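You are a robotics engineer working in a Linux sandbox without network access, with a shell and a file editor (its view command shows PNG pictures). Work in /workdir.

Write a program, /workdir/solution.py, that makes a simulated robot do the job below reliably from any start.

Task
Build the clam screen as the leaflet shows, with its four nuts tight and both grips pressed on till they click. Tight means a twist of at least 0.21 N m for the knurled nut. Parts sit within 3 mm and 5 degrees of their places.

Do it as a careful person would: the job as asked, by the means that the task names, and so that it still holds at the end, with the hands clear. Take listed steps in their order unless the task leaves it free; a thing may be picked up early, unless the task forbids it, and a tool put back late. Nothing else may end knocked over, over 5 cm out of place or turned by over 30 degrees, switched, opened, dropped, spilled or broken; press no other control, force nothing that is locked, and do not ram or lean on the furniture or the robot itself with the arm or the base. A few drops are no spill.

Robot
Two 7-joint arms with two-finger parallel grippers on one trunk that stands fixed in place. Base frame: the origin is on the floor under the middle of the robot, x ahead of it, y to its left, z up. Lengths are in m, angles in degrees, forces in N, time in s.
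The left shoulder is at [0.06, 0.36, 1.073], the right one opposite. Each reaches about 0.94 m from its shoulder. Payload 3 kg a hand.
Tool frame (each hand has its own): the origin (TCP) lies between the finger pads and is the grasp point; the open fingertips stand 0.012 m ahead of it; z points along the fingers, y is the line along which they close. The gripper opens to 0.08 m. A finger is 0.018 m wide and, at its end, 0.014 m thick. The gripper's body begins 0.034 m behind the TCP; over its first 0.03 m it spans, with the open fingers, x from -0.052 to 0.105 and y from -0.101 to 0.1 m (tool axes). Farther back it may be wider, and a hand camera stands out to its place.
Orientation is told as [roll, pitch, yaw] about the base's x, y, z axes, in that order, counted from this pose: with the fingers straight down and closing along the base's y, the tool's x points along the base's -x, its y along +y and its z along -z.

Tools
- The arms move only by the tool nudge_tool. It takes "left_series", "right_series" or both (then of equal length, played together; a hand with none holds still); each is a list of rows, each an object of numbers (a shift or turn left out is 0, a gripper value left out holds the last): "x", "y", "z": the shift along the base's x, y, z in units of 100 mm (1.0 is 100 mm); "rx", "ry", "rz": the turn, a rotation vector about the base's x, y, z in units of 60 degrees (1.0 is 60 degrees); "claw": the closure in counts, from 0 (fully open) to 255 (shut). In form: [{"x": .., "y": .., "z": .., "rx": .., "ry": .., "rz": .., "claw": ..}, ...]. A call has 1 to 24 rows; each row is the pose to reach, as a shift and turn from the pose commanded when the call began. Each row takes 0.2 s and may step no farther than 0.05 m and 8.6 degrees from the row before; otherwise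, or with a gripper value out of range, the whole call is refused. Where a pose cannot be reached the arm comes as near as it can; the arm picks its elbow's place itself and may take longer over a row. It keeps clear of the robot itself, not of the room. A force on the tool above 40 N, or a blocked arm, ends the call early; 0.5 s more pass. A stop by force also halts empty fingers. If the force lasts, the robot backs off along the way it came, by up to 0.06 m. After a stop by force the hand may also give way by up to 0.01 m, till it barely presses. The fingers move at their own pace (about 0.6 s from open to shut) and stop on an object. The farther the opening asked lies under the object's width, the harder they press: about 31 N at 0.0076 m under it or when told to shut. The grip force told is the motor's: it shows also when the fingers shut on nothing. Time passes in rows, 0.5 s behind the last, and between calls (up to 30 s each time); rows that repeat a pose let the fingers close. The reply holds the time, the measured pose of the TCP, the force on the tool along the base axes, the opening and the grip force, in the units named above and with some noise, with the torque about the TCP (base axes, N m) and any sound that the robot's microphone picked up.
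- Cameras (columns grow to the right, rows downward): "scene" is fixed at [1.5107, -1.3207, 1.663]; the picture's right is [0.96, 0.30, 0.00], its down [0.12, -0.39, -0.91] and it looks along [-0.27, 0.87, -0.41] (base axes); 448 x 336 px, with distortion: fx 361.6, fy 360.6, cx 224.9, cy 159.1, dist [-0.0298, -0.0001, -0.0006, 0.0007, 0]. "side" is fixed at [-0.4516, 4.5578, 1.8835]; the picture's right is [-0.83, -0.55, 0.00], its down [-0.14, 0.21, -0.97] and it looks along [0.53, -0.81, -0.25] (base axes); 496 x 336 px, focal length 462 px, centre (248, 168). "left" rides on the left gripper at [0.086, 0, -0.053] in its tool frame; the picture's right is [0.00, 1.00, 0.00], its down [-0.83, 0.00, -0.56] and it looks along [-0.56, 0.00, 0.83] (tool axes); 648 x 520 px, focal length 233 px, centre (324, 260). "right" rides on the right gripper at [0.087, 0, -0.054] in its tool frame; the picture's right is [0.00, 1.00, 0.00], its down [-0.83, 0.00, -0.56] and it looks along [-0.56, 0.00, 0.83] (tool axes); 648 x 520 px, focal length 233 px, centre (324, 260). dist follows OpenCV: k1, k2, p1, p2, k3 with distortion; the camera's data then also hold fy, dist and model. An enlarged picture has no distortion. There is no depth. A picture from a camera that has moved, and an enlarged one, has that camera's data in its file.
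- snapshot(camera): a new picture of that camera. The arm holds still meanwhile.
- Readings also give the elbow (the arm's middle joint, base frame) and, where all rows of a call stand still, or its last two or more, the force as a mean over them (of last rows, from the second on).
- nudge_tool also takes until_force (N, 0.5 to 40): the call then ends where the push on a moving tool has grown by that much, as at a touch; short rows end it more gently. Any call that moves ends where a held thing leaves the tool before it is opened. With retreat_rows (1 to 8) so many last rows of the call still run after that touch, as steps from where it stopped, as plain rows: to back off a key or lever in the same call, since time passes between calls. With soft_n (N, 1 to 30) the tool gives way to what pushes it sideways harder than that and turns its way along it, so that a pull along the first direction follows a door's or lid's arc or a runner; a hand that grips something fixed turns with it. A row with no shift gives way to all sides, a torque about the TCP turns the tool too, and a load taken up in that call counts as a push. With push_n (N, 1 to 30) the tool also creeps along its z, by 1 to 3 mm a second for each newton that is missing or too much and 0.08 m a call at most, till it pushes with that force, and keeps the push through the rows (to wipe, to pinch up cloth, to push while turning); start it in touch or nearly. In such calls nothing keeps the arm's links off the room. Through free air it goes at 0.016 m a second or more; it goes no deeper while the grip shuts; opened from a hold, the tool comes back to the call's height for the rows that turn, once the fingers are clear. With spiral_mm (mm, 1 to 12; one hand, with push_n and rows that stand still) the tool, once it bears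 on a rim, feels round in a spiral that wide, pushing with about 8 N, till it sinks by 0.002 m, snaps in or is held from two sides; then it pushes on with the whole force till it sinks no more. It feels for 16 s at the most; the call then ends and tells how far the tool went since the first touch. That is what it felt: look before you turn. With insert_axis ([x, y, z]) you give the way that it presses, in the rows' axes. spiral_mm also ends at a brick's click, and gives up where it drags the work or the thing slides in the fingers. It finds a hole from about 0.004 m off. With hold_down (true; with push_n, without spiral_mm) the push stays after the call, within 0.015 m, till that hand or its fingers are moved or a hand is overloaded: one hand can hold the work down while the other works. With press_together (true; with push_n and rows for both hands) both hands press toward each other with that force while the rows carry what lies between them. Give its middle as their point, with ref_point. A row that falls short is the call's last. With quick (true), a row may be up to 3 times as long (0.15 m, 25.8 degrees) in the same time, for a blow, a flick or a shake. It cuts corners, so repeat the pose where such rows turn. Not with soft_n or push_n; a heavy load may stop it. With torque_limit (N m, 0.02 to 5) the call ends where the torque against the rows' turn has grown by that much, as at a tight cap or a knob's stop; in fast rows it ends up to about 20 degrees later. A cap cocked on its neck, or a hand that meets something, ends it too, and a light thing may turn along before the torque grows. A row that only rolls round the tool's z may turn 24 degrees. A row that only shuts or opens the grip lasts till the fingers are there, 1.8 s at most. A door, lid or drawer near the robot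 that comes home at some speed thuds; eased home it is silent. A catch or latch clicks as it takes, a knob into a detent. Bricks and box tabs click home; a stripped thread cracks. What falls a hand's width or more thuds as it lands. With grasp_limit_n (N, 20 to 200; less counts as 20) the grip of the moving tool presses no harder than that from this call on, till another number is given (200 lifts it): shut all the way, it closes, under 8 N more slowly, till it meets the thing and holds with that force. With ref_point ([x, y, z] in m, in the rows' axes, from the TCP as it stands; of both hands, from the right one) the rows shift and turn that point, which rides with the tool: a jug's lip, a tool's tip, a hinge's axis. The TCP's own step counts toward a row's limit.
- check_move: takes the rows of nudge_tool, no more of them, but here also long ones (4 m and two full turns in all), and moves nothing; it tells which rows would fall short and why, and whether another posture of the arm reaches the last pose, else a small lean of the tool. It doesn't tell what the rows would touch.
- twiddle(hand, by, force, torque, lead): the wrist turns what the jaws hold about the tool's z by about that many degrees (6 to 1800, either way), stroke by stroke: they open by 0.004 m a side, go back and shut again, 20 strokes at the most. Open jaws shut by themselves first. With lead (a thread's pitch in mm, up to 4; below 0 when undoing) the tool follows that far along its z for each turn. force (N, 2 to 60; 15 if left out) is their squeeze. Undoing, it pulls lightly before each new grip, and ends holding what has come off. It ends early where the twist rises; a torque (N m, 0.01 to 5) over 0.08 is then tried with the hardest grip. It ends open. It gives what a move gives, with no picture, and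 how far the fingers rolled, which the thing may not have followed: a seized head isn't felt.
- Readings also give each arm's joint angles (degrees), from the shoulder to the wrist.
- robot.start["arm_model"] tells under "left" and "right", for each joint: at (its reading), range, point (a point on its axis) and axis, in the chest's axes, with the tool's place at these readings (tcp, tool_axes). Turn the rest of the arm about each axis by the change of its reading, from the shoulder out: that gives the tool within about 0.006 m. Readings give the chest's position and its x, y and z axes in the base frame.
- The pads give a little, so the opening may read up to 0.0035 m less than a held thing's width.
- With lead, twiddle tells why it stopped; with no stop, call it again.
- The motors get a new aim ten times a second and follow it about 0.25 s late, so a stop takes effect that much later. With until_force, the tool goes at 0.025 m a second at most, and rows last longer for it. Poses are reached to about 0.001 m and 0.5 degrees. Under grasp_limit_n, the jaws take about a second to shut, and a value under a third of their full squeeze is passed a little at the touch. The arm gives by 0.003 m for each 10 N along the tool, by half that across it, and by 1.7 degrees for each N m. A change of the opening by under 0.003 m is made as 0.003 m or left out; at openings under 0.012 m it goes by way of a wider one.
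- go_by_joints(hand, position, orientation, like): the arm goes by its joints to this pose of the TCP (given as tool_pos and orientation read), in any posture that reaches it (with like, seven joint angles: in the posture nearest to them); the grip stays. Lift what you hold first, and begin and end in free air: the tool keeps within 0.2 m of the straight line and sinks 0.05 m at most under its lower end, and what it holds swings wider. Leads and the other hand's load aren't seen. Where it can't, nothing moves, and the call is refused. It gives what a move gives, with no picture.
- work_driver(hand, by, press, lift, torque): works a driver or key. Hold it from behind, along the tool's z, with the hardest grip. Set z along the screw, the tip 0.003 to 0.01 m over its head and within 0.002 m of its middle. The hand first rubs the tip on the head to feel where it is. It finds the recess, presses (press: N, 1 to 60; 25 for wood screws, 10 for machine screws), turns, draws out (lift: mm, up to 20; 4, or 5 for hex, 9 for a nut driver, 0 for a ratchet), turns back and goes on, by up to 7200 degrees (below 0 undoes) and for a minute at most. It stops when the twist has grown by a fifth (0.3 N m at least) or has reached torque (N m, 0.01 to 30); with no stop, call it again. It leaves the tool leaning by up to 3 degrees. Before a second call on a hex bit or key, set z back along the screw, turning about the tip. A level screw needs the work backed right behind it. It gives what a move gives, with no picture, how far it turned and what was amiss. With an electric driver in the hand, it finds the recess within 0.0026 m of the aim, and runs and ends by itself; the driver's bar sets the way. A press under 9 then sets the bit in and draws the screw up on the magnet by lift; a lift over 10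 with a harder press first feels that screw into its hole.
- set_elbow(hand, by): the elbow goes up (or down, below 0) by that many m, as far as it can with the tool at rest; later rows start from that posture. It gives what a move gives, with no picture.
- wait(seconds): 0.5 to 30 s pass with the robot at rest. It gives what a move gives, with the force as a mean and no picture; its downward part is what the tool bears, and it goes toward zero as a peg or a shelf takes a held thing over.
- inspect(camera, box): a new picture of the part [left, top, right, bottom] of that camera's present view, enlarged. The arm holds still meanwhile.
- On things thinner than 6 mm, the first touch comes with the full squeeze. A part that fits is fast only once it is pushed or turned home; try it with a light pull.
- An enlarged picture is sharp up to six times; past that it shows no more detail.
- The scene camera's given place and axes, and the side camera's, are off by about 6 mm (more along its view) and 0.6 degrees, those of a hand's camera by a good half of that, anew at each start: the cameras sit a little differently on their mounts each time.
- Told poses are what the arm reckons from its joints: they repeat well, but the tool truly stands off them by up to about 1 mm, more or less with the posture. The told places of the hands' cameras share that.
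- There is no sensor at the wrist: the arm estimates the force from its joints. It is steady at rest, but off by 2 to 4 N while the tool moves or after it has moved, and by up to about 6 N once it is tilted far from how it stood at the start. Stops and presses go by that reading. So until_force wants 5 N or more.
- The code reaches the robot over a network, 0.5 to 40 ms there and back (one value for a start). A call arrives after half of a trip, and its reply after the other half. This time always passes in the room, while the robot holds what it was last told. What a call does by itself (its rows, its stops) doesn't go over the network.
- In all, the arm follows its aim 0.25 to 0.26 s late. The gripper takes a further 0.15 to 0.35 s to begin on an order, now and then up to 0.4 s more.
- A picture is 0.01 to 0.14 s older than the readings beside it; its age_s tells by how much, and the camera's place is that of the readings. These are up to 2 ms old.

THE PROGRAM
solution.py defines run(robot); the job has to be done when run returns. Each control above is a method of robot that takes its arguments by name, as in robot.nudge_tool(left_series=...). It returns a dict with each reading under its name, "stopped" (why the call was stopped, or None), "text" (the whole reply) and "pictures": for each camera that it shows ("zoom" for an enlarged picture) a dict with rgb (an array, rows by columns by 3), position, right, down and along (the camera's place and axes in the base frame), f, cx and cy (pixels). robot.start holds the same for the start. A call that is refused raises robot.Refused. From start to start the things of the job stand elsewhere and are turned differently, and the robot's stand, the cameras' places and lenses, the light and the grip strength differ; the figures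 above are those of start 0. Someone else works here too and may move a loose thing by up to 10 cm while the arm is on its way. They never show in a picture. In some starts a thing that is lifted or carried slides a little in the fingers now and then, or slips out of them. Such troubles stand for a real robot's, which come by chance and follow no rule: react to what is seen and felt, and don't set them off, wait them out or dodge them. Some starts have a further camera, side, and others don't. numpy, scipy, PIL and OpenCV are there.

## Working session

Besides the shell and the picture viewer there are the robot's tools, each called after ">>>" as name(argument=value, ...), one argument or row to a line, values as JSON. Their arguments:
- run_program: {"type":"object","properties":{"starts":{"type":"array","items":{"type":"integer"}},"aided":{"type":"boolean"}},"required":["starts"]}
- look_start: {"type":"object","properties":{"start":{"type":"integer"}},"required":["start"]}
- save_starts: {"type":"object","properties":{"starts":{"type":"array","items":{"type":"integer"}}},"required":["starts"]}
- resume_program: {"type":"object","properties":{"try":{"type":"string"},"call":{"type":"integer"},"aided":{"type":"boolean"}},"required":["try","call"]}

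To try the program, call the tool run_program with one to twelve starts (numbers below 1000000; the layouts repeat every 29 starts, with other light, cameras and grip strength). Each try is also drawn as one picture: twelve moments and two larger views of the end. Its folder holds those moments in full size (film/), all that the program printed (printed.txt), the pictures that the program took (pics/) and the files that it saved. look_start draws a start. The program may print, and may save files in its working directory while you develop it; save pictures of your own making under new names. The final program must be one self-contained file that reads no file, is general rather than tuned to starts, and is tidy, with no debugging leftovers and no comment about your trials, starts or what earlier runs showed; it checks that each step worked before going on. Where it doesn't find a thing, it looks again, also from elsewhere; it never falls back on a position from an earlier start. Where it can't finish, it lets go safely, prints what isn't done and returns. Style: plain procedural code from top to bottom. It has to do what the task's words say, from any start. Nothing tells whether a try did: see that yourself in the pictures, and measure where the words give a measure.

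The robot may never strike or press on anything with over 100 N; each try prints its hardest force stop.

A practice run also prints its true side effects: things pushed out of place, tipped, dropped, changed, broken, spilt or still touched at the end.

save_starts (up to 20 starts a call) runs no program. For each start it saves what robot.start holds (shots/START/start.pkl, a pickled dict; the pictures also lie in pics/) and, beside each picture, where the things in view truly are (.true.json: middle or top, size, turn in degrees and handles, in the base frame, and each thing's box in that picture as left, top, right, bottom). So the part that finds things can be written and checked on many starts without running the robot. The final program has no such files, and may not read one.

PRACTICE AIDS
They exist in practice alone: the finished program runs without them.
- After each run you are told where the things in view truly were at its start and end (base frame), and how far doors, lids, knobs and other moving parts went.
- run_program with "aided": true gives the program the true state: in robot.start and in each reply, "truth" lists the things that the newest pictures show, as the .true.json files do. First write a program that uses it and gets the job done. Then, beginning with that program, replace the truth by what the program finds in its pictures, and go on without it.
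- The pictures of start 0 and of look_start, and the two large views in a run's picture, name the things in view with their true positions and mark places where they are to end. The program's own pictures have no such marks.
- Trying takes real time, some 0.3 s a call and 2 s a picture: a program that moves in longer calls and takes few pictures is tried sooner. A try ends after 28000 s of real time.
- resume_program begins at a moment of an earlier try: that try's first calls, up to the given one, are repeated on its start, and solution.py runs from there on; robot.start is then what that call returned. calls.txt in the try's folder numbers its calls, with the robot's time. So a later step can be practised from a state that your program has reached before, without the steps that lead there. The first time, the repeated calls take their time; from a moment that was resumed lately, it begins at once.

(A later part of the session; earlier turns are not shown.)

>>> run_program(
  starts=[0,1,2,3,4,5,6,8,9,10,11,12],
  aided=true,
)

```text
start 0: the program ran to its end; ended at 5577 s after 3400 calls; force stops 0; side effects: none; picture: runs/017_start0/film.png
truly, at the start (base frame, m): screen frame middle [0.874, -0.042, 0.749], turned 100.0 degrees; notched strip middle [0.786, 0.16, 0.74], turned -1.0 degrees; clamp strip middle [0.787, 0.214, 0.736], turned -1.0 degrees; notched strip middle [0.787, 0.268, 0.74], turned -1.0 degrees; clamp strip middle [0.78, 0.438, 0.724], turned -151.0 degrees; screen bar middle [0.65, -0.438, 0.738], turned 19.0 degrees; screen bar middle [0.691, -0.424, 0.738], turned 19.0 degrees; screen bar middle [0.732, -0.411, 0.738], turned 19.0 degrees; screen bar middle [0.773, -0.397, 0.738], turned 19.0 degrees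; screen bar middle [0.814, -0.383, 0.738], turned 19.0 degrees; screen bar middle [0.854, -0.37, 0.738], turned 19.0 degrees; screen bar middle [0.896, -0.356, 0.738], turned -161.0 degrees; hand grip middle [0.683, 0.015, 0.732], turned 91.0 degrees; hand grip middle [0.581, -0.054, 0.732], turned 36.0 degrees; knurled nut middle [0.593, 0.175, 0.729], turned -103.0 degrees; knurled nut middle [0.621, 0.025, 0.729], turned -101.0 degrees
truly, at the end (base frame, m): screen frame middle [0.677, -0.022, 0.749], turned 90.0 degrees; notched strip middle [0.786, 0.16, 0.74], turned -1.0 degrees; clamp strip middle [0.787, 0.214, 0.736], turned -1.0 degrees; notched strip middle [0.762, -0.023, 0.748], turned -90.0 degrees; clamp strip middle [0.78, 0.438, 0.724], turned -151.0 degrees; screen bar middle [0.65, -0.438, 0.738], turned 19.0 degrees; screen bar middle [0.691, -0.424, 0.738], turned 19.0 degrees; screen bar middle [0.732, -0.411, 0.738], turned 19.0 degrees; screen bar middle [0.773, -0.397, 0.738], turned 19.0 degrees; screen bar middle [0.814, -0.383, 0.738], turned 19.0 degrees; screen bar middle [0.854, -0.37, 0.738], turned 19.0 degrees; screen bar middle [0.896, -0.356, 0.738], turned -161.0 degrees; hand grip middle [0.634, 0.446, 0.732], turned -23.0 degrees; hand grip middle [0.624, -0.577, 0.732], turned 60.0 degrees; knurled nut middle [0.593, 0.175, 0.729], turned -103.0 degrees; knurled nut middle [0.616, 0.327, 0.729], turned -108.0 degrees
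Looking again: the work does not advance
Looking again: the work does not advance
Looking again: the work does not advance
Looking again: the work does not advance
Looking again: the work does not advance
Looking again: the work does not advance
Looking again: the work does not advance
Looking again: the work does not advance
Not done: a notched strip is not in its seat.
Not done: a bar is not in its seat.
Not done: a bar is not in its seat.
Not done: a bar is not in its seat.
Not done: a bar is not in its seat.
Not done: a bar is not in its seat.
Not done: a bar is not in its seat.
Not done: a bar is not in its seat.
Not done: a clamp strip is not in its seat.
Not done: a clamp strip is not in its seat.
Not done: a nut is not in its seat.
Not done: a nut is not in its seat.
Not done: a nut is not in its seat.
Not done: a nut is not in its seat.
Not done: a grip is not in its seat.
Not done: a grip is not in its seat.

start 1: the program ran to its end; ended at 1111 s after 606 calls; force stops 1, the hardest at 40 N; side effects: none; picture: runs/017_start1/film.png
truly, at the start (base frame, m): screen frame middle [0.854, -0.04, 0.749], turned -83.0 degrees; notched strip middle [0.806, 0.174, 0.74], turned -1.0 degrees; clamp strip middle [0.807, 0.228, 0.736], turned -1.0 degrees; notched strip middle [0.808, 0.282, 0.74], turned -1.0 degrees; clamp strip middle [0.835, 0.38, 0.732], turned -20.0 degrees; screen bar middle [0.632, -0.388, 0.738], turned 3.0 degrees; screen bar middle [0.675, -0.385, 0.738], turned 3.0 degrees; screen bar middle [0.718, -0.383, 0.738], turned 3.0 degrees; screen bar middle [0.761, -0.38, 0.738], turned 3.0 degrees; screen bar middle [0.804, -0.378, 0.738], turned 3.0 degrees; screen bar middle [0.846, -0.375, 0.738], turned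 3.0 degrees; screen bar middle [0.891, -0.373, 0.738], turned -177.0 degrees; hand grip middle [0.607, 0.135, 0.732], turned -70.0 degrees; hand grip middle [0.686, -0.182, 0.732], turned 87.0 degrees; knurled nut middle [0.696, -0.053, 0.729], turned -97.0 degrees; knurled nut middle [0.623, -0.204, 0.729], turned -129.0 degrees
truly, at the end (base frame, m): screen frame middle [0.67, -0.011, 0.749], turned -91.0 degrees; notched strip middle [0.755, -0.012, 0.748], turned -91.0 degrees; clamp strip middle [0.807, 0.228, 0.736], turned -1.0 degrees; notched strip middle [0.585, -0.01, 0.748], turned 89.0 degrees; clamp strip middle [0.835, 0.38, 0.732], turned -20.0 degrees; screen bar middle [0.669, -0.043, 0.752], turned -91.0 degrees; screen bar middle [0.669, -0.11, 0.752], turned 89.0 degrees; screen bar middle [0.669, -0.077, 0.752], turned 89.0 degrees; screen bar middle [0.67, -0.011, 0.752], turned 89.0 degrees; screen bar middle [0.671, 0.023, 0.752], turned 89.0 degrees; screen bar middle [0.67, 0.056, 0.752], turned 89.0 degrees; screen bar middle [0.671, 0.089, 0.752], turned -91.0 degrees; hand grip middle [0.628, 0.38, 0.732], turned -77.0 degrees; hand grip middle [0.631, -0.529, 0.732], turned -53.0 degrees; knurled nut middle [0.616, -0.267, 0.729], turned -90.0 degrees; knurled nut middle [0.623, -0.204, 0.729], turned -129.0 degrees
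Looking again: the fingers do not hold the nut
Looking again: the hands cannot get at a bar
Looking again: the hands cannot get at a bar
Looking again: the hands cannot get at a bar
Looking again: a bar is not in sight
Looking again: the hands cannot get at a bar
Looking again: the hands cannot get at a bar
Looking again: a bar is not in sight
Not done: a bar is not in its seat.
Not done: a bar is not in its seat.
Not done: a bar is not in its seat.
Not done: a bar is not in its seat.
Not done: a bar is not in its seat.
Not done: a bar is not in its seat.
Not done: a bar is not in its seat.
Not done: a clamp strip is not in its seat.
Not done: a clamp strip is not in its seat.
Not done: a nut is not in its seat.
Not done: a nut is not in its seat.
Not done: a nut is not in its seat.
Not done: a nut is not in its seat.
Not done: a grip is not in its seat.
Not done: a grip is not in its seat.

start 2: the program ran to its end; ended at 676 s after 352 calls; force stops 0; side effects: none; picture: runs/017_start2/film.png
truly, at the start (base frame, m): screen frame middle [0.776, 0.0, 0.749], turned 92.0 degrees; notched strip middle [0.743, 0.445, 0.728], turned 2.0 degrees; clamp strip middle [0.747, 0.266, 0.736], turned 9.0 degrees; notched strip middle [0.739, 0.32, 0.74], turned 9.0 degrees; clamp strip middle [0.731, 0.373, 0.736], turned 9.0 degrees; screen bar middle [0.651, -0.288, 0.738], turned -6.0 degrees; screen bar middle [0.693, -0.292, 0.738], turned -6.0 degrees; screen bar middle [0.736, -0.296, 0.738], turned -6.0 degrees; screen bar middle [0.779, -0.3, 0.738], turned -6.0 degrees; screen bar middle [0.822, -0.304, 0.738], turned -6.0 degrees; screen bar middle [0.865, -0.308, 0.738], turned -6.0 degrees; screen bar middle [0.909, -0.313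, 0.738], turned 174.0 degrees; hand grip middle [0.604, 0.03, 0.732], turned 154.0 degrees; hand grip middle [0.591, -0.104, 0.732], turned 93.0 degrees; knurled nut middle [0.572, -0.195, 0.729], turned 60.0 degrees; knurled nut middle [0.639, -0.034, 0.729], turned 101.0 degrees
truly, at the end (base frame, m): screen frame middle [0.656, -0.001, 0.749], turned 92.0 degrees; notched strip middle [0.571, -0.004, 0.748], turned -88.0 degrees; clamp strip middle [0.747, 0.266, 0.736], turned 9.0 degrees; notched strip middle [0.741, 0.001, 0.748], turned 92.0 degrees; clamp strip middle [0.731, 0.373, 0.736], turned 9.0 degrees; screen bar middle [0.656, -0.034, 0.752], turned 91.0 degrees; screen bar middle [0.658, -0.101, 0.752], turned 92.0 degrees; screen bar middle [0.658, -0.067, 0.752], turned -88.0 degrees; screen bar middle [0.656, -0.002, 0.752], turned 92.0 degrees; screen bar middle [0.654, 0.032, 0.752], turned 91.0 degrees; screen bar middle [0.654, 0.065, 0.752], turned -88.0 degrees; screen bar middle [0.654, 0.098, 0.752], turned -88.0 degrees; hand grip middle [0.689, 0.524, 0.732], turned 96.0 degrees; hand grip middle [0.694, -0.454, 0.732], turned 25.0 degrees; knurled nut middle [0.572, -0.195, 0.729], turned 60.0 degrees; knurled nut middle [0.562, 0.212, 0.729], turned 85.0 degrees
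Looking again: the hands cannot get at a bar
Looking again: a bar is not in sight
Looking again: the hands cannot get at a notched strip
Looking again: the hands cannot get at a notched strip
Looking again: the hands cannot get at a notched strip
Looking again: the hands cannot get at a notched strip
Looking again: the hands cannot get at a notched strip
Looking again: the hands cannot get at a notched strip
Not done: a notched strip is not in its seat.
Not done: a notched strip is not in its seat.
Not done: a bar is not in its seat.
Not done: a bar is not in its seat.
Not done: a bar is not in its seat.
Not done: a bar is not in its seat.
Not done: a bar is not in its seat.
Not done: a bar is not in its seat.
Not done: a bar is not in its seat.
Not done: a clamp strip is not in its seat.
Not done: a clamp strip is not in its seat.
Not done: a nut is not in its seat.
Not done: a nut is not in its seat.
Not done: a nut is not in its seat.
Not done: a nut is not in its seat.
Not done: a grip is not in its seat.
Not done: a grip is not in its seat.

start 3: the program ran to its end; ended at 1797 s after 1065 calls; force stops 0; side effects: none; picture: runs/017_start3/film.png
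truly, at the start (base frame, m): screen frame middle [0.816, -0.131, 0.749], turned -93.0 degrees; notched strip middle [0.799, 0.095, 0.74], turned 2.0 degrees; clamp strip middle [0.798, 0.149, 0.736], turned 2.0 degrees; notched strip middle [0.796, 0.203, 0.74], turned 2.0 degrees; clamp strip middle [0.794, 0.257, 0.736], turned 2.0 degrees; screen bar middle [0.628, -0.472, 0.738], turned 13.0 degrees; screen bar middle [0.67, -0.462, 0.738], turned 13.0 degrees; screen bar middle [0.712, -0.452, 0.738], turned 13.0 degrees; screen bar middle [0.754, -0.442, 0.738], turned 13.0 degrees; screen bar middle [0.796, -0.433, 0.738], turned 13.0 degrees; screen bar middle [0.838, -0.423, 0.738], turned 13.0 degrees; screen bar middle [0.881, -0.413, 0.738], turned -167.0 degrees; hand grip middle [0.608, 0.044, 0.732], turned -111.0 degrees; hand grip middle [0.641, -0.086, 0.732], turned 18.0 degrees; knurled nut middle [0.663, 0.034, 0.729], turned -132.0 degrees; knurled nut middle [0.605, 0.164, 0.729], turned -98.0 degrees
truly, at the end (base frame, m): screen frame middle [0.618, -0.14, 0.749], turned -64.0 degrees; notched strip middle [0.541, -0.176, 0.748], turned 116.0 degrees; clamp strip middle [0.798, 0.149, 0.736], turned 2.0 degrees; notched strip middle [0.747, -0.091, 0.759], turned -90.0 degrees; clamp strip middle [0.794, 0.257, 0.736], turned 2.0 degrees; screen bar middle [0.628, -0.472, 0.738], turned 13.0 degrees; screen bar middle [0.67, -0.462, 0.738], turned 13.0 degrees; screen bar middle [0.712, -0.452, 0.738], turned 13.0 degrees; screen bar middle [0.754, -0.442, 0.738], turned 13.0 degrees; screen bar middle [0.796, -0.433, 0.738], turned 13.0 degrees; screen bar middle [0.838, -0.423, 0.738], turned 13.0 degrees; screen bar middle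 [0.881, -0.413, 0.738], turned -167.0 degrees; hand grip middle [0.632, 0.326, 0.732], turned -23.0 degrees; hand grip middle [0.727, -0.619, 0.732], turned -101.0 degrees; knurled nut middle [0.711, 0.315, 0.729], turned -136.0 degrees; knurled nut middle [0.605, 0.164, 0.729], turned -98.0 degrees
Looking again: a notched strip does not go into its seat
Looking again: the work does not advance
Looking again: a notched strip does not go into its seat
Looking again: a notched strip does not go into its seat
Looking again: the frame is not where it was seen
Looking again: the frame is not where it was seen
Looking again: the frame is not where it was seen
Looking again: the frame is not where it was seen
Not done: a notched strip is not in its seat.
Not done: a notched strip is not in its seat.
Not done: a bar is not in its seat.
Not done: a bar is not in its seat.
Not done: a bar is not in its seat.
Not done: a bar is not in its seat.
Not done: a bar is not in its seat.
Not done: a bar is not in its seat.
Not done: a bar is not in its seat.
Not done: a clamp strip is not in its seat.
Not done: a clamp strip is not in its seat.
Not done: a nut is not in its seat.
Not done: a nut is not in its seat.
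Not done: a nut is not in its seat.
Not done: a nut is not in its seat.
Not done: a grip is not in its seat.
Not done: a grip is not in its seat.

start 4: the program ran to its end; ended at 396 s after 169 calls; force stops 0; side effects: none; picture: runs/017_start4/film.png
truly, at the start (base frame, m): screen frame middle [0.805, -0.177, 0.749], turned 10.0 degrees; notched strip middle [0.835, 0.139, 0.74], turned -4.0 degrees; clamp strip middle [0.838, 0.192, 0.736], turned -4.0 degrees; notched strip middle [0.842, 0.246, 0.74], turned -4.0 degrees; clamp strip middle [0.808, 0.36, 0.732], turned -159.0 degrees; screen bar middle [0.677, -0.418, 0.738], turned -6.0 degrees; screen bar middle [0.719, -0.423, 0.738], turned -6.0 degrees; screen bar middle [0.762, -0.428, 0.738], turned -6.0 degrees; screen bar middle [0.805, -0.433, 0.738], turned -6.0 degrees; screen bar middle [0.848, -0.438, 0.738], turned -6.0 degrees; screen bar middle [0.89, -0.442, 0.738], turned -6.0 degrees; screen bar middle [0.934, -0.447, 0.738], turned 174.0 degrees; hand grip middle [0.596, -0.15, 0.732], turned 62.0 degrees; hand grip middle [0.623, 0.049, 0.732], turned -19.0 degrees; knurled nut middle [0.596, -0.283, 0.729], turned 119.0 degrees; knurled nut middle [0.65, 0.108, 0.729], turned 12.0 degrees
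truly, at the end (base frame, m): screen frame middle [0.805, -0.177, 0.749], turned 10.0 degrees; notched strip middle [0.835, 0.139, 0.74], turned -4.0 degrees; clamp strip middle [0.838, 0.192, 0.736], turned -4.0 degrees; notched strip middle [0.842, 0.246, 0.74], turned -4.0 degrees; clamp strip middle [0.808, 0.36, 0.732], turned -159.0 degrees; screen bar middle [0.677, -0.418, 0.738], turned -6.0 degrees; screen bar middle [0.719, -0.423, 0.738], turned -6.0 degrees; screen bar middle [0.762, -0.428, 0.738], turned -6.0 degrees; screen bar middle [0.805, -0.433, 0.738], turned -6.0 degrees; screen bar middle [0.848, -0.438, 0.738], turned -6.0 degrees; screen bar middle [0.89, -0.442, 0.738], turned -6.0 degrees; screen bar middle [0.934, -0.447, 0.738], turned 174.0 degrees; hand grip middle [0.628, -0.572, 0.732], turned -100.0 degrees; hand grip middle [0.634, 0.373, 0.732], turned -15.0 degrees; knurled nut middle [0.596, -0.283, 0.729], turned 119.0 degrees; knurled nut middle [0.644, 0.178, 0.729], turned -5.0 degrees
Looking again: the hands cannot get at the frame
Looking again: the hands cannot get at the frame
Looking again: the hands cannot get at the frame
Looking again: the hands cannot get at the frame
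Looking again: the hands cannot get at the frame
Looking again: the hands cannot get at the frame
Looking again: the hands cannot get at the frame
Looking again: the hands cannot get at the frame
Not done: a notched strip is not in its seat.
Not done: a notched strip is not in its seat.
Not done: a bar is not in its seat.
Not done: a bar is not in its seat.
Not done: a bar is not in its seat.
Not done: a bar is not in its seat.
Not done: a bar is not in its seat.
Not done: a bar is not in its seat.
Not done: a bar is not in its seat.
Not done: a clamp strip is not in its seat.
Not done: a clamp strip is not in its seat.
Not done: a nut is not in its seat.
Not done: a nut is not in its seat.
Not done: a nut is not in its seat.
Not done: a nut is not in its seat.
Not done: a grip is not in its seat.
Not done: a grip is not in its seat.

start 5: the program ran to its end; ended at 2852 s after 1065 calls; force stops 0; side effects: none; picture: runs/017_start5/film.png
truly, at the start (base frame, m): screen frame middle [0.805, -0.002, 0.749], turned 90.0 degrees; notched strip middle [0.796, 0.207, 0.737], turned 10.0 degrees; clamp strip middle [0.738, 0.286, 0.736], turned -1.0 degrees; notched strip middle [0.739, 0.34, 0.74], turned -1.0 degrees; clamp strip middle [0.739, 0.454, 0.731], turned 158.0 degrees; screen bar middle [0.643, -0.365, 0.738], turned 5.0 degrees; screen bar middle [0.686, -0.361, 0.738], turned 5.0 degrees; screen bar middle [0.729, -0.358, 0.738], turned 5.0 degrees; screen bar middle [0.772, -0.354, 0.738], turned 5.0 degrees; screen bar middle [0.815, -0.35, 0.738], turned 5.0 degrees; screen bar middle [0.858, -0.346, 0.738], turned 5.0 degrees; screen bar middle [0.902, -0.343, 0.738], turned -175.0 degrees; hand grip middle [0.548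, 0.201, 0.732], turned -117.0 degrees; hand grip middle [0.585, 0.064, 0.732], turned 29.0 degrees; knurled nut middle [0.613, 0.125, 0.729], turned 77.0 degrees; knurled nut middle [0.636, -0.026, 0.729], turned -98.0 degrees
truly, at the end (base frame, m): screen frame middle [0.65, -0.014, 0.749], turned 88.0 degrees; notched strip middle [0.565, -0.012, 0.748], turned 89.0 degrees; clamp strip middle [0.734, -0.016, 0.76], turned -92.0 degrees; notched strip middle [0.734, -0.017, 0.748], turned -92.0 degrees; clamp strip middle [0.565, -0.012, 0.76], turned 88.0 degrees; screen bar middle [0.647, -0.08, 0.752], turned 88.0 degrees; screen bar middle [0.647, -0.113, 0.752], turned 89.0 degrees; screen bar middle [0.649, -0.048, 0.752], turned 89.0 degrees; screen bar middle [0.649, -0.015, 0.752], turned 88.0 degrees; screen bar middle [0.65, 0.018, 0.752], turned 88.0 degrees; screen bar middle [0.651, 0.051, 0.752], turned 88.0 degrees; screen bar middle [0.652, 0.084, 0.752], turned -92.0 degrees; hand grip middle [0.653, 0.124, 0.77], turned 88.0 degrees; hand grip middle [0.646, -0.152, 0.77], turned -76.0 degrees; knurled nut middle [0.561, -0.146, 0.774], turned 154.0 degrees; knurled nut middle [0.738, 0.119, 0.774], turned -12.0 degrees
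Looking again: a nut does not go into its seat
Looking again: the frame is not where it was seen
Looking again: a nut does not get tight
Looking again: the frame is not where it was seen
Looking again: the frame is not where it was seen
Looking again: a nut does not get tight
Looking again: the frame is not where it was seen

start 6: the program ran to its end; ended at 1084 s after 586 calls; force stops 0; side effects: none; picture: runs/017_start6/film.png
truly, at the start (base frame, m): screen frame middle [0.779, 0.083, 0.749], turned -87.0 degrees; notched strip middle [0.739, 0.298, 0.74], turned 10.0 degrees; clamp strip middle [0.73, 0.351, 0.736], turned 10.0 degrees; notched strip middle [0.72, 0.405, 0.74], turned 10.0 degrees; clamp strip middle [0.711, 0.458, 0.736], turned 10.0 degrees; screen bar middle [0.578, -0.286, 0.738], turned -5.0 degrees; screen bar middle [0.621, -0.29, 0.738], turned -5.0 degrees; screen bar middle [0.664, -0.294, 0.738], turned -5.0 degrees; screen bar middle [0.707, -0.298, 0.738], turned -5.0 degrees; screen bar middle [0.75, -0.302, 0.738], turned -5.0 degrees; screen bar middle [0.792, -0.306, 0.738], turned -5.0 degrees; screen bar middle [0.837, -0.311, 0.738], turned 175.0 degrees; hand grip middle [0.567, 0.065, 0.732], turned -162.0 degrees; hand grip middle [0.92, -0.234, 0.732], turned -168.0 degrees; knurled nut middle [0.676, -0.109, 0.729], turned 95.0 degrees; knurled nut middle [0.892, -0.126, 0.729], turned 86.0 degrees
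truly, at the end (base frame, m): screen frame middle [0.66, 0.035, 0.749], turned -83.0 degrees; notched strip middle [0.574, 0.025, 0.748], turned 97.0 degrees; clamp strip middle [0.73, 0.351, 0.736], turned 10.0 degrees; notched strip middle [0.744, 0.046, 0.748], turned 97.0 degrees; clamp strip middle [0.711, 0.458, 0.736], turned 10.0 degrees; screen bar middle [0.662, 0.002, 0.752], turned -83.0 degrees; screen bar middle [0.67, -0.063, 0.752], turned 97.0 degrees; screen bar middle [0.666, -0.03, 0.752], turned -83.0 degrees; screen bar middle [0.658, 0.035, 0.752], turned 97.0 degrees; screen bar middle [0.654, 0.068, 0.752], turned 97.0 degrees; screen bar middle [0.65, 0.101, 0.752], turned 97.0 degrees; screen bar middle [0.646, 0.134, 0.752], turned -83.0 degrees; hand grip middle [0.598, 0.516, 0.732], turned -63.0 degrees; hand grip middle [0.92, -0.234, 0.732], turned -168.0 degrees; knurled nut middle [0.633, -0.436, 0.729], turned 177.0 degrees; knurled nut middle [0.892, -0.126, 0.729], turned 86.0 degrees
Looking again: stopped in row 6 (left hand): the held thing left the tool; the comman
Looking again: a bar is not in sight
Looking again: a bar does not go into its seat
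Looking again: stopped in row 4 (left hand): the held thing left the tool; the comman
Looking again: stopped in row 8 (left hand): the force on the tool changed by as much
Looking again: the hands cannot get at a notched strip
Looking again: the hands cannot get at a notched strip
Looking again: stopped in row 8 (left hand): the force on the tool changed by as much
Not done: a notched strip is not in its seat.
Not done: a notched strip is not in its seat.
Not done: a bar is not in its seat.
Not done: a bar is not in its seat.
Not done: a bar is not in its seat.
Not done: a bar is not in its seat.
Not done: a bar is not in its seat.
Not done: a bar is not in its seat.
Not done: a bar is not in its seat.
Not done: a clamp strip is not in its seat.
Not done: a clamp strip is not in its seat.
Not done: a nut is not in its seat.
Not done: a nut is not in its seat.
Not done: a nut is not in its seat.
Not done: a nut is not in its seat.
Not done: a grip is not in its seat.
Not done: a grip is not in its seat.

start 8: the program ran to its end; ended at 860 s after 453 calls; force stops 0; side effects: none; picture: runs/017_start8/film.png
truly, at the start (base frame, m): screen frame middle [0.779, 0.0, 0.749], turned -89.0 degrees; notched strip middle [0.738, 0.203, 0.74], turned 7.0 degrees; clamp strip middle [0.772, 0.266, 0.736], turned 3.0 degrees; notched strip middle [0.733, 0.443, 0.728], turned -5.0 degrees; clamp strip middle [0.866, 0.32, 0.736], turned 179.0 degrees; screen bar middle [0.677, -0.318, 0.738], turned 1.0 degrees; screen bar middle [0.72, -0.317, 0.738], turned 1.0 degrees; screen bar middle [0.763, -0.316, 0.738], turned 1.0 degrees; screen bar middle [0.806, -0.315, 0.738], turned 1.0 degrees; screen bar middle [0.849, -0.315, 0.738], turned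 1.0 degrees; screen bar middle [0.892, -0.314, 0.738], turned 1.0 degrees; screen bar middle [0.936, -0.313, 0.738], turned -179.0 degrees; hand grip middle [0.536, -0.092, 0.732], turned -39.0 degrees; hand grip middle [0.581, -0.006, 0.732], turned -90.0 degrees; knurled nut middle [0.627, -0.037, 0.729], turned -1.0 degrees; knurled nut middle [0.611, 0.061, 0.729], turned 93.0 degrees
truly, at the end (base frame, m): screen frame middle [0.657, -0.03, 0.749], turned -82.0 degrees; notched strip middle [0.573, -0.043, 0.748], turned 98.0 degrees; clamp strip middle [0.772, 0.266, 0.736], turned 3.0 degrees; notched strip middle [0.742, -0.019, 0.748], turned -82.0 degrees; clamp strip middle [0.866, 0.32, 0.736], turned 179.0 degrees; screen bar middle [0.658, -0.031, 0.752], turned 98.0 degrees; screen bar middle [0.67, -0.13, 0.752], turned 98.0 degrees; screen bar middle [0.667, -0.097, 0.752], turned 98.0 degrees; screen bar middle [0.663, -0.064, 0.752], turned -82.0 degrees; screen bar middle [0.654, 0.001, 0.752], turned -82.0 degrees; screen bar middle [0.648, 0.034, 0.752], turned -82.0 degrees; screen bar middle [0.642, 0.066, 0.752], turned 98.0 degrees; hand grip middle [0.615, -0.445, 0.732], turned -88.0 degrees; hand grip middle [0.581, 0.327, 0.732], turned 76.0 degrees; knurled nut middle [0.594, -0.26, 0.729], turned 14.0 degrees; knurled nut middle [0.574, 0.244, 0.729], turned 80.0 degrees
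Looking again: the hands cannot get at a notched strip
Looking again: stopped in row 6 (right hand): the held thing left the tool; the comma
Looking again: a bar does not go into its seat
Looking again: the hands cannot get at a notched strip
Looking again: the hands cannot get at a notched strip
Looking again: the hands cannot get at a notched strip
Looking again: the hands cannot get at a notched strip
Looking again: the hands cannot get at a notched strip
Not done: a notched strip is not in its seat.
Not done: a notched strip is not in its seat.
Not done: a bar is not in its seat.
Not done: a bar is not in its seat.
Not done: a bar is not in its seat.
Not done: a bar is not in its seat.
Not done: a bar is not in its seat.
Not done: a bar is not in its seat.
Not done: a bar is not in its seat.
Not done: a clamp strip is not in its seat.
Not done: a clamp strip is not in its seat.
Not done: a nut is not in its seat.
Not done: a nut is not in its seat.
Not done: a nut is not in its seat.
Not done: a nut is not in its seat.
Not done: a grip is not in its seat.
Not done: a grip is not in its seat.

start 9: the program ran to its end; ended at 909 s after 494 calls; force stops 0; side effects: none; picture: runs/017_start9/film.png
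truly, at the start (base frame, m): screen frame middle [0.797, -0.084, 0.749], turned -98.0 degrees; notched strip middle [0.753, 0.174, 0.74], turned 0.0 degrees; clamp strip middle [0.855, 0.222, 0.736], turned 2.0 degrees; notched strip middle [0.813, 0.275, 0.737], turned 0.0 degrees; clamp strip middle [0.673, 0.399, 0.727], turned -33.0 degrees; screen bar middle [0.646, -0.371, 0.738], turned -5.0 degrees; screen bar middle [0.689, -0.375, 0.738], turned -5.0 degrees; screen bar middle [0.732, -0.379, 0.738], turned -5.0 degrees; screen bar middle [0.774, -0.383, 0.738], turned -5.0 degrees; screen bar middle [0.817, -0.387, 0.738], turned -5.0 degrees; screen bar middle [0.86, -0.391, 0.738], turned -5.0 degrees; screen bar middle [0.904, -0.395, 0.738], turned 175.0 degrees; hand grip middle [0.59, 0.082, 0.732], turned 108.0 degrees; hand grip middle [0.546, -0.217, 0.732], turned -141.0 degrees; knurled nut middle [0.568, -0.086, 0.729], turned -126.0 degrees; knurled nut middle [0.634, -0.088, 0.729], turned -92.0 degrees
truly, at the end (base frame, m): screen frame middle [0.636, -0.027, 0.749], turned -91.0 degrees; notched strip middle [0.551, -0.026, 0.748], turned 89.0 degrees; clamp strip middle [0.855, 0.222, 0.736], turned 2.0 degrees; notched strip middle [0.722, -0.029, 0.748], turned -91.0 degrees; clamp strip middle [0.673, 0.399, 0.727], turned -33.0 degrees; screen bar middle [0.637, -0.093, 0.752], turned 89.0 degrees; screen bar middle [0.637, -0.126, 0.752], turned 89.0 degrees; screen bar middle [0.637, -0.06, 0.752], turned -91.0 degrees; screen bar middle [0.638, -0.027, 0.752], turned -91.0 degrees; screen bar middle [0.638, 0.006, 0.752], turned 89.0 degrees; screen bar middle [0.638, 0.039, 0.752], turned -91.0 degrees; screen bar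 middle [0.639, 0.072, 0.752], turned -91.0 degrees; hand grip middle [0.776, 0.426, 0.732], turned 85.0 degrees; hand grip middle [0.675, -0.536, 0.732], turned 65.0 degrees; knurled nut middle [0.583, 0.255, 0.729], turned 88.0 degrees; knurled nut middle [0.59, -0.277, 0.729], turned -83.0 degrees
Looking again: a bar does not go into its seat
Looking again: a bar is not in sight
Looking again: the hands cannot get at a notched strip
Looking again: the hands cannot get at a notched strip
Looking again: the frame is not where it was seen
Looking again: the hands cannot get at a notched strip
Looking again: the hands cannot get at a notched strip
Looking again: the frame is not where it was seen
Not done: a notched strip is not in its seat.
Not done: a bar is not in its seat.
Not done: a bar is not in its seat.
Not done: a bar is not in its seat.
Not done: a bar is not in its seat.
Not done: a bar is not in its seat.
Not done: a bar is not in its seat.
Not done: a bar is not in its seat.
Not done: a clamp strip is not in its seat.
Not done: a clamp strip is not in its seat.
Not done: a nut is not in its seat.
Not done: a nut is not in its seat.
Not done: a nut is not in its seat.
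Not done: a nut is not in its seat.
Not done: a grip is not in its seat.
Not done: a grip is not in its seat.

start 10: the program ran to its end; ended at 1206 s after 669 calls; force stops 1, the hardest at 40 N; side effects: none; picture: runs/017_start10/film.png
truly, at the start (base frame, m): screen frame middle [0.787, -0.007, 0.749], turned -90.0 degrees; notched strip middle [0.798, 0.244, 0.74], turned 0.0 degrees; clamp strip middle [0.799, 0.298, 0.736], turned 0.0 degrees; notched strip middle [0.799, 0.352, 0.74], turned 0.0 degrees; clamp strip middle [0.749, 0.414, 0.734], turned 175.0 degrees; screen bar middle [0.655, -0.398, 0.738], turned 18.0 degrees; screen bar middle [0.696, -0.385, 0.738], turned 18.0 degrees; screen bar middle [0.737, -0.372, 0.738], turned 18.0 degrees; screen bar middle [0.778, -0.359, 0.738], turned 18.0 degrees; screen bar middle [0.819, -0.345, 0.738], turned 18.0 degrees; screen bar middle [0.86, -0.332, 0.738], turned 18.0 degrees; screen bar middle [0.902, -0.319, 0.738], turned -162.0 degrees; hand grip middle [0.731, 0.174, 0.732], turned 176.0 degrees; hand grip middle [0.617, -0.01, 0.732], turned -91.0 degrees; knurled nut middle [0.655, 0.16, 0.729], turned 23.0 degrees; knurled nut middle [0.555, -0.063, 0.729], turned 133.0 degrees
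truly, at the end (base frame, m): screen frame middle [0.647, -0.022, 0.749], turned -90.0 degrees; notched strip middle [0.562, -0.023, 0.748], turned -90.0 degrees; clamp strip middle [0.799, 0.298, 0.736], turned 0.0 degrees; notched strip middle [0.732, -0.022, 0.748], turned -90.0 degrees; clamp strip middle [0.749, 0.414, 0.734], turned 175.0 degrees; screen bar middle [0.655, -0.398, 0.738], turned 18.0 degrees; screen bar middle [0.696, -0.385, 0.738], turned 18.0 degrees; screen bar middle [0.737, -0.372, 0.738], turned 18.0 degrees; screen bar middle [0.778, -0.359, 0.738], turned 18.0 degrees; screen bar middle [0.819, -0.345, 0.738], turned 18.0 degrees; screen bar middle [0.86, -0.332, 0.738], turned 18.0 degrees; screen bar middle [0.902, -0.319, 0.738], turned -162.0 degrees; hand grip middle [0.731, 0.174, 0.732], turned 176.0 degrees; hand grip middle [0.583, -0.259, 0.732], turned -70.0 degrees; knurled nut middle [0.616, 0.2, 0.729], turned 7.0 degrees; knurled nut middle [0.714, -0.233, 0.729], turned -126.0 degrees
Looking again: the hands cannot get at a notched strip
Looking again: the hands cannot get at a notched strip
Looking again: the hands cannot get at a notched strip
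Looking again: the hands cannot get at a notched strip
Looking again: the hands cannot get at a notched strip
Looking again: the hands cannot get at a notched strip
Looking again: the hands cannot get at a notched strip
Looking again: the hands cannot get at a notched strip
Not done: a notched strip is not in its seat.
Not done: a bar is not in its seat.
Not done: a bar is not in its seat.
Not done: a bar is not in its seat.
Not done: a bar is not in its seat.
Not done: a bar is not in its seat.
Not done: a bar is not in its seat.
Not done: a bar is not in its seat.
Not done: a clamp strip is not in its seat.
Not done: a clamp strip is not in its seat.
Not done: a nut is not in its seat.
Not done: a nut is not in its seat.
Not done: a nut is not in its seat.
Not done: a nut is not in its seat.
Not done: a grip is not in its seat.
Not done: a grip is not in its seat.

start 11: the program ran to its end; ended at 1604 s after 897 calls; force stops 0; side effects: none; picture: runs/017_start11/film.png
truly, at the start (base frame, m): screen frame middle [0.8, -0.116, 0.749], turned -88.0 degrees; notched strip middle [0.739, 0.088, 0.74], turned -3.0 degrees; clamp strip middle [0.742, 0.142, 0.736], turned -3.0 degrees; notched strip middle [0.745, 0.196, 0.74], turned -3.0 degrees; clamp strip middle [0.769, 0.321, 0.731], turned -33.0 degrees; screen bar middle [0.605, -0.472, 0.738], turned -1.0 degrees; screen bar middle [0.648, -0.472, 0.738], turned -1.0 degrees; screen bar middle [0.691, -0.473, 0.738], turned -1.0 degrees; screen bar middle [0.734, -0.473, 0.738], turned -1.0 degrees; screen bar middle [0.777, -0.473, 0.738], turned -1.0 degrees; screen bar middle [0.82, -0.474, 0.738], turned -1.0 degrees; screen bar middle [0.864, -0.474, 0.738], turned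 179.0 degrees; hand grip middle [0.557, 0.012, 0.732], turned -45.0 degrees; hand grip middle [0.676, -0.311, 0.732], turned 2.0 degrees; knurled nut middle [0.614, -0.196, 0.729], turned 118.0 degrees; knurled nut middle [0.607, -0.12, 0.729], turned -53.0 degrees
truly, at the end (base frame, m): screen frame middle [0.598, -0.079, 0.749], turned -99.0 degrees; notched strip middle [0.514, -0.066, 0.748], turned 81.0 degrees; clamp strip middle [0.742, 0.142, 0.736], turned -3.0 degrees; notched strip middle [0.681, -0.093, 0.748], turned 81.0 degrees; clamp strip middle [0.769, 0.321, 0.731], turned -33.0 degrees; screen bar middle [0.605, -0.472, 0.738], turned -1.0 degrees; screen bar middle [0.648, -0.472, 0.738], turned -1.0 degrees; screen bar middle [0.691, -0.473, 0.738], turned -1.0 degrees; screen bar middle [0.734, -0.473, 0.738], turned -1.0 degrees; screen bar middle [0.777, -0.473, 0.738], turned -1.0 degrees; screen bar middle [0.82, -0.474, 0.738], turned -1.0 degrees; screen bar middle [0.864, -0.474, 0.738], turned 179.0 degrees; hand grip middle [0.605, 0.332, 0.732], turned -84.0 degrees; hand grip middle [0.676, -0.311, 0.732], turned 2.0 degrees; knurled nut middle [0.595, -0.322, 0.729], turned 122.0 degrees; knurled nut middle [0.578, 0.26, 0.729], turned 161.0 degrees
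Looking again: the hands cannot get at a notched strip
Looking again: the frame is not where it was seen
Looking again: a notched strip is not in sight
Looking again: a notched strip is not in sight
Looking again: a notched strip is not in sight
Looking again: a notched strip is not in sight
Looking again: a notched strip is not in sight
Looking again: a notched strip is not in sight
Not done: a notched strip is not in its seat.
Not done: a bar is not in its seat.
Not done: a bar is not in its seat.
Not done: a bar is not in its seat.
Not done: a bar is not in its seat.
Not done: a bar is not in its seat.
Not done: a bar is not in its seat.
Not done: a bar is not in its seat.
Not done: a clamp strip is not in its seat.
Not done: a clamp strip is not in its seat.
Not done: a nut is not in its seat.
Not done: a nut is not in its seat.
Not done: a nut is not in its seat.
Not done: a nut is not in its seat.
Not done: a grip is not in its seat.
Not done: a grip is not in its seat.

start 12: the program ran to its end; ended at 709 s after 380 calls; force stops 0; side effects: none; picture: runs/017_start12/film.png
truly, at the start (base frame, m): screen frame middle [0.775, -0.081, 0.749], turned -86.0 degrees; notched strip middle [0.739, 0.133, 0.74], turned -7.0 degrees; clamp strip middle [0.745, 0.186, 0.736], turned -7.0 degrees; notched strip middle [0.752, 0.24, 0.74], turned -7.0 degrees; clamp strip middle [0.706, 0.373, 0.727], turned 143.0 degrees; screen bar middle [0.599, -0.429, 0.738], turned 3.0 degrees; screen bar middle [0.642, -0.427, 0.738], turned 3.0 degrees; screen bar middle [0.685, -0.425, 0.738], turned 3.0 degrees; screen bar middle [0.728, -0.422, 0.738], turned 3.0 degrees; screen bar middle [0.771, -0.42, 0.738], turned 3.0 degrees; screen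 bar middle [0.814, -0.418, 0.738], turned 3.0 degrees; screen bar middle [0.858, -0.416, 0.738], turned -177.0 degrees; hand grip middle [0.552, 0.074, 0.732], turned -72.0 degrees; hand grip middle [0.564, -0.016, 0.732], turned -155.0 degrees; knurled nut middle [0.63, -0.242, 0.729], turned 133.0 degrees; knurled nut middle [0.622, 0.064, 0.729], turned 67.0 degrees
truly, at the end (base frame, m): screen frame middle [0.646, -0.056, 0.749], turned -86.0 degrees; notched strip middle [0.535, -0.06, 0.731], turned 92.0 degrees; clamp strip middle [0.745, 0.186, 0.736], turned -7.0 degrees; notched strip middle [0.731, -0.049, 0.748], turned -85.0 degrees; clamp strip middle [0.706, 0.373, 0.727], turned 143.0 degrees; screen bar middle [0.599, -0.429, 0.738], turned 3.0 degrees; screen bar middle [0.642, -0.427, 0.738], turned 3.0 degrees; screen bar middle [0.685, -0.425, 0.738], turned 3.0 degrees; screen bar middle [0.728, -0.422, 0.738], turned 3.0 degrees; screen bar middle [0.771, -0.42, 0.738], turned 3.0 degrees; screen bar middle [0.814, -0.418, 0.738], turned 3.0 degrees; screen bar middle [0.858, -0.416, 0.738], turned -177.0 degrees; hand grip middle [0.772, 0.418, 0.732], turned -75.0 degrees; hand grip middle [0.674, -0.585, 0.732], turned -58.0 degrees; knurled nut middle [0.617, -0.288, 0.729], turned 141.0 degrees; knurled nut middle [0.614, 0.366, 0.729], turned 68.0 degrees
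Looking again: the hands cannot get at a notched strip
Looking again: the hands cannot get at a notched strip
Looking again: the hands cannot get at a notched strip
Looking again: the hands cannot get at a notched strip
Looking again: the frame is not where it was seen
Looking again: the hands cannot get at a notched strip
Looking again: the hands cannot get at a notched strip
Looking again: the hands cannot get at a notched strip
Not done: a notched strip is not in its seat.
Not done: a bar is not in its seat.
Not done: a bar is not in its seat.
Not done: a bar is not in its seat.
Not done: a bar is not in its seat.
Not done: a bar is not in its seat.
Not done: a bar is not in its seat.
Not done: a bar is not in its seat.
Not done: a clamp strip is not in its seat.
Not done: a clamp strip is not in its seat.
Not done: a nut is not in its seat.
Not done: a nut is not in its seat.
Not done: a nut is not in its seat.
Not done: a nut is not in its seat.
Not done: a grip is not in its seat.
Not done: a grip is not in its seat.
```

```bash
cd /workdir; for s in 2 10 12; do echo == $s; grep -E "seated|stock|TROUBLE|!!" runs/017_start$s/log.txt | cut -c1-170 | head -12; done; grep -h "!!" runs/017_*/log.txt | cut -d']' -f2 | cut -c1-70 | sort | uniq -c | sort -rn | head
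```

```text
== 2
[17 c38 62s] stock frame [ 0.7767 -0.0004  0.7296] y91.65 t-0.1 seen 0.80 miss 1.55 bl bl re re ba ba ba ba ba ba ba nu nu nu nu gr gr  ['E-2,-1,-0 y0 t0', 'E-1,-2,-0 y-0
[17 c38 62s] CHECKPOINT stock0
[43 c157 291s] seated blue [0.7431 0.0026 0.748 ] y91.64 t0.5 seen 0.65 miss 1.70 2.3 [0.3 0.1 0.6 0.1 4.9 1.3 0.1]
[43 c157 291s] seated blue [ 0.5712 -0.0021  0.7478] y91.52 t-0.0 seen 0.85 miss 1.49 1.0 [0.3 0.2 0.5 0.1 3.6 1.7 0.1]
[43 c157 291s] stock frame [0.657  0.     0.7302] y91.51 t-0.1 seen 0.67 miss 2.03 re re ba ba ba ba ba ba ba nu nu nu nu gr gr  ['E-2,-1,0 y0 t0', 'E-2,-2,2 y0 t0', 'E1,
[75 c286 503s] seated bar [ 0.6585 -0.101   0.7495] y-178.32 t-0.5 seen 0.88 miss 1.24 4.6 [0.4 0.1 0.3 0.1 6.2 2.8 0.1]
[75 c286 503s] seated bar [ 0.6581 -0.0677  0.7505] y-178.47 t-0.4 seen 0.90 miss 1.20 3.3 [0.3 0.1 0.2 0.1 5.3 2.7 0.1]
[75 c286 503s] seated bar [ 0.6564 -0.0346  0.7501] y-178.78 t0.1 seen 0.94 miss 1.03 3.3 [0.4 0.1 0.2 0.1 5.4 2.5 0.1]
[75 c286 503s] seated bar [ 0.6556 -0.0021  0.7499] y-178.45 t-0.1 seen 0.92 miss 1.01 3.5 [0.4 0.1 0.2 0.1 5.3 2.5 0.1]
[75 c286 503s] seated bar [0.6549 0.0315 0.7501] y-178.65 t-0.3 seen 0.94 miss 0.81 3.0 [0.4 0.1 0.2 0.1 5.3 2.5 0.1]
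[75 c286 503s] seated bar [0.6542 0.0648 0.75  ] y-178.58 t0.5 seen 0.95 miss 0.77 3.2 [0.4 0.1 0.2 0.1 5.  2.5 0.1]
[75 c286 503s] seated bar [0.6535 0.0976 0.7494] y-178.46 t-0.3 seen 0.85 miss 0.83 3.4 [0.4 0.1 0.2 0.1 5.2 2.7 0.1]
== 10
[17 c38 61s] stock frame [ 0.7882 -0.0071  0.7289] y90.38 t0.0 seen 0.95 miss 1.00 bl bl re re ba ba ba ba ba ba ba nu nu nu nu gr gr  ['E-0,0,-2 y0 t0', 'E-2,-1,3 y0 t0'
[17 c38 61s] CHECKPOINT stock0
[33 c121 224s] TROUBLE the hands cannot get at a notched strip fill < build
[37 c133 246s] seated blue [ 0.7309 -0.0209  0.7483] y90.09 t0.4 seen 0.92 miss 0.88 2.7 [0.3 0.2 0.6 0.1 4.2 1.3 0.1]
[37 c133 246s] stock frame [ 0.6458 -0.021   0.7287] y90.16 t0.0 seen 0.75 miss 1.65 bl re re ba ba ba ba ba ba ba nu nu nu nu gr gr  ['E-2,-1,3 y0 t0', 'E0,-0,-0 y0 t0',
[37 c133 246s] CHECKPOINT stock1
[37 c133 246s] TROUBLE the hands cannot get at a notched strip fill < build
[41 c142 267s] seated blue [ 0.7305 -0.0217  0.7485] y89.96 t-0.1 seen 0.94 miss 0.74 2.1 [0.3 0.1 0.6 0.1 4.1 0.9 0. ]
[41 c142 267s] stock frame [ 0.6455 -0.0213  0.7286] y90.03 t-0.1 seen 0.79 miss 1.54 bl re re ba ba ba ba ba ba ba nu nu nu nu gr gr  ['E-1,-1,3 y0 t0', 'E1,-0,1 y0 t0',
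[41 c142 267s] CHECKPOINT stock2
[51 c173 325s] seated blue [ 0.7312 -0.0212  0.7493] y89.96 t-0.1 seen 0.89 miss 1.12 2.4 [0.3 0.1 0.6 0.1 4.4 1.1 0. ]
[51 c173 325s] seated blue [ 0.5608 -0.0219  0.7457] y89.84 t0.6 seen 0.97 miss 0.81 3.3 [0.5 0.4 1.3 0.1 9.4 3.2 0.1]
== 12
[17 c38 61s] stock frame [ 0.7747 -0.0815  0.7304] y94.30 t0.3 seen 0.97 miss 0.70 bl bl re re ba ba ba ba ba ba ba nu nu nu nu gr gr  ['E0,1,-2 y-0 t0', 'E-0,1,-2 y0 t0'
[17 c38 61s] CHECKPOINT stock0
[45 c171 315s] seated blue [ 0.716  -0.0592  0.7478] y91.40 t1.1 seen 0.95 miss 0.42 3.9 [0.3 0.1 0.6 0.1 4.6 0.9 0. ]
[45 c171 315s] seated blue [ 0.5429 -0.0632  0.7472] y91.01 t1.0 seen 0.89 miss 0.85 5.4 [ 0.4  1.1  3.   0.1 21.3  7.9  0.1]
[45 c171 315s] stock frame [ 0.6305 -0.0608  0.7318] y91.41 t0.4 seen 0.80 miss 1.58 bl bl re re ba ba ba ba ba ba ba nu nu nu nu gr gr  ['E-0,1,0 y-0 t0', 'E9,-1,18 y2 t
[49 c188 348s] TROUBLE the hands cannot get at a notched strip fill < build
[53 c199 367s] seated blue [ 0.7164 -0.0585  0.748 ] y91.97 t0.9 seen 0.96 miss 0.54 3.4 [0.3 0.1 0.7 0.1 4.9 1.2 0. ]
[53 c199 367s] stock frame [ 0.6327 -0.0605  0.731 ] y91.68 t0.0 seen 0.68 miss 1.35 bl bl re re ba ba ba ba ba ba ba nu nu nu nu gr gr  ['E-0,1,0 y0 t0', 'E0,0,-1 y-1 t0
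[53 c199 367s] CHECKPOINT stock1
[65 c243 443s] seated blue [ 0.716 -0.059  0.748] y91.55 t1.0 seen 0.96 miss 0.60 3.2 [0.3 0.1 0.6 0.1 4.5 1.  0. ]
[65 c243 443s] seated blue [ 0.5426 -0.0647  0.7456] y90.71 t1.6 seen 0.82 miss 1.08 8.9 [ 0.4  1.1  3.   0.1 21.4  7.8  0.1]
[65 c243 443s] stock frame [ 0.6306 -0.061   0.7315] y91.56 t0.4 seen 0.83 miss 1.49 bl bl re re ba ba ba ba ba ba ba nu nu nu nu gr gr  ['E-0,1,0 y0 t0', 'E9,-0,18 y2 t0
      2  !! nudge_tool heard: snap
      1  !! nudge_tool stopped in row 6 (right hand): the held thing left the 
      1  !! nudge_tool stopped in row 6 (left hand): the held thing left the t
      1  !! nudge_tool stopped in row 4 (left hand): the held thing left the t
```

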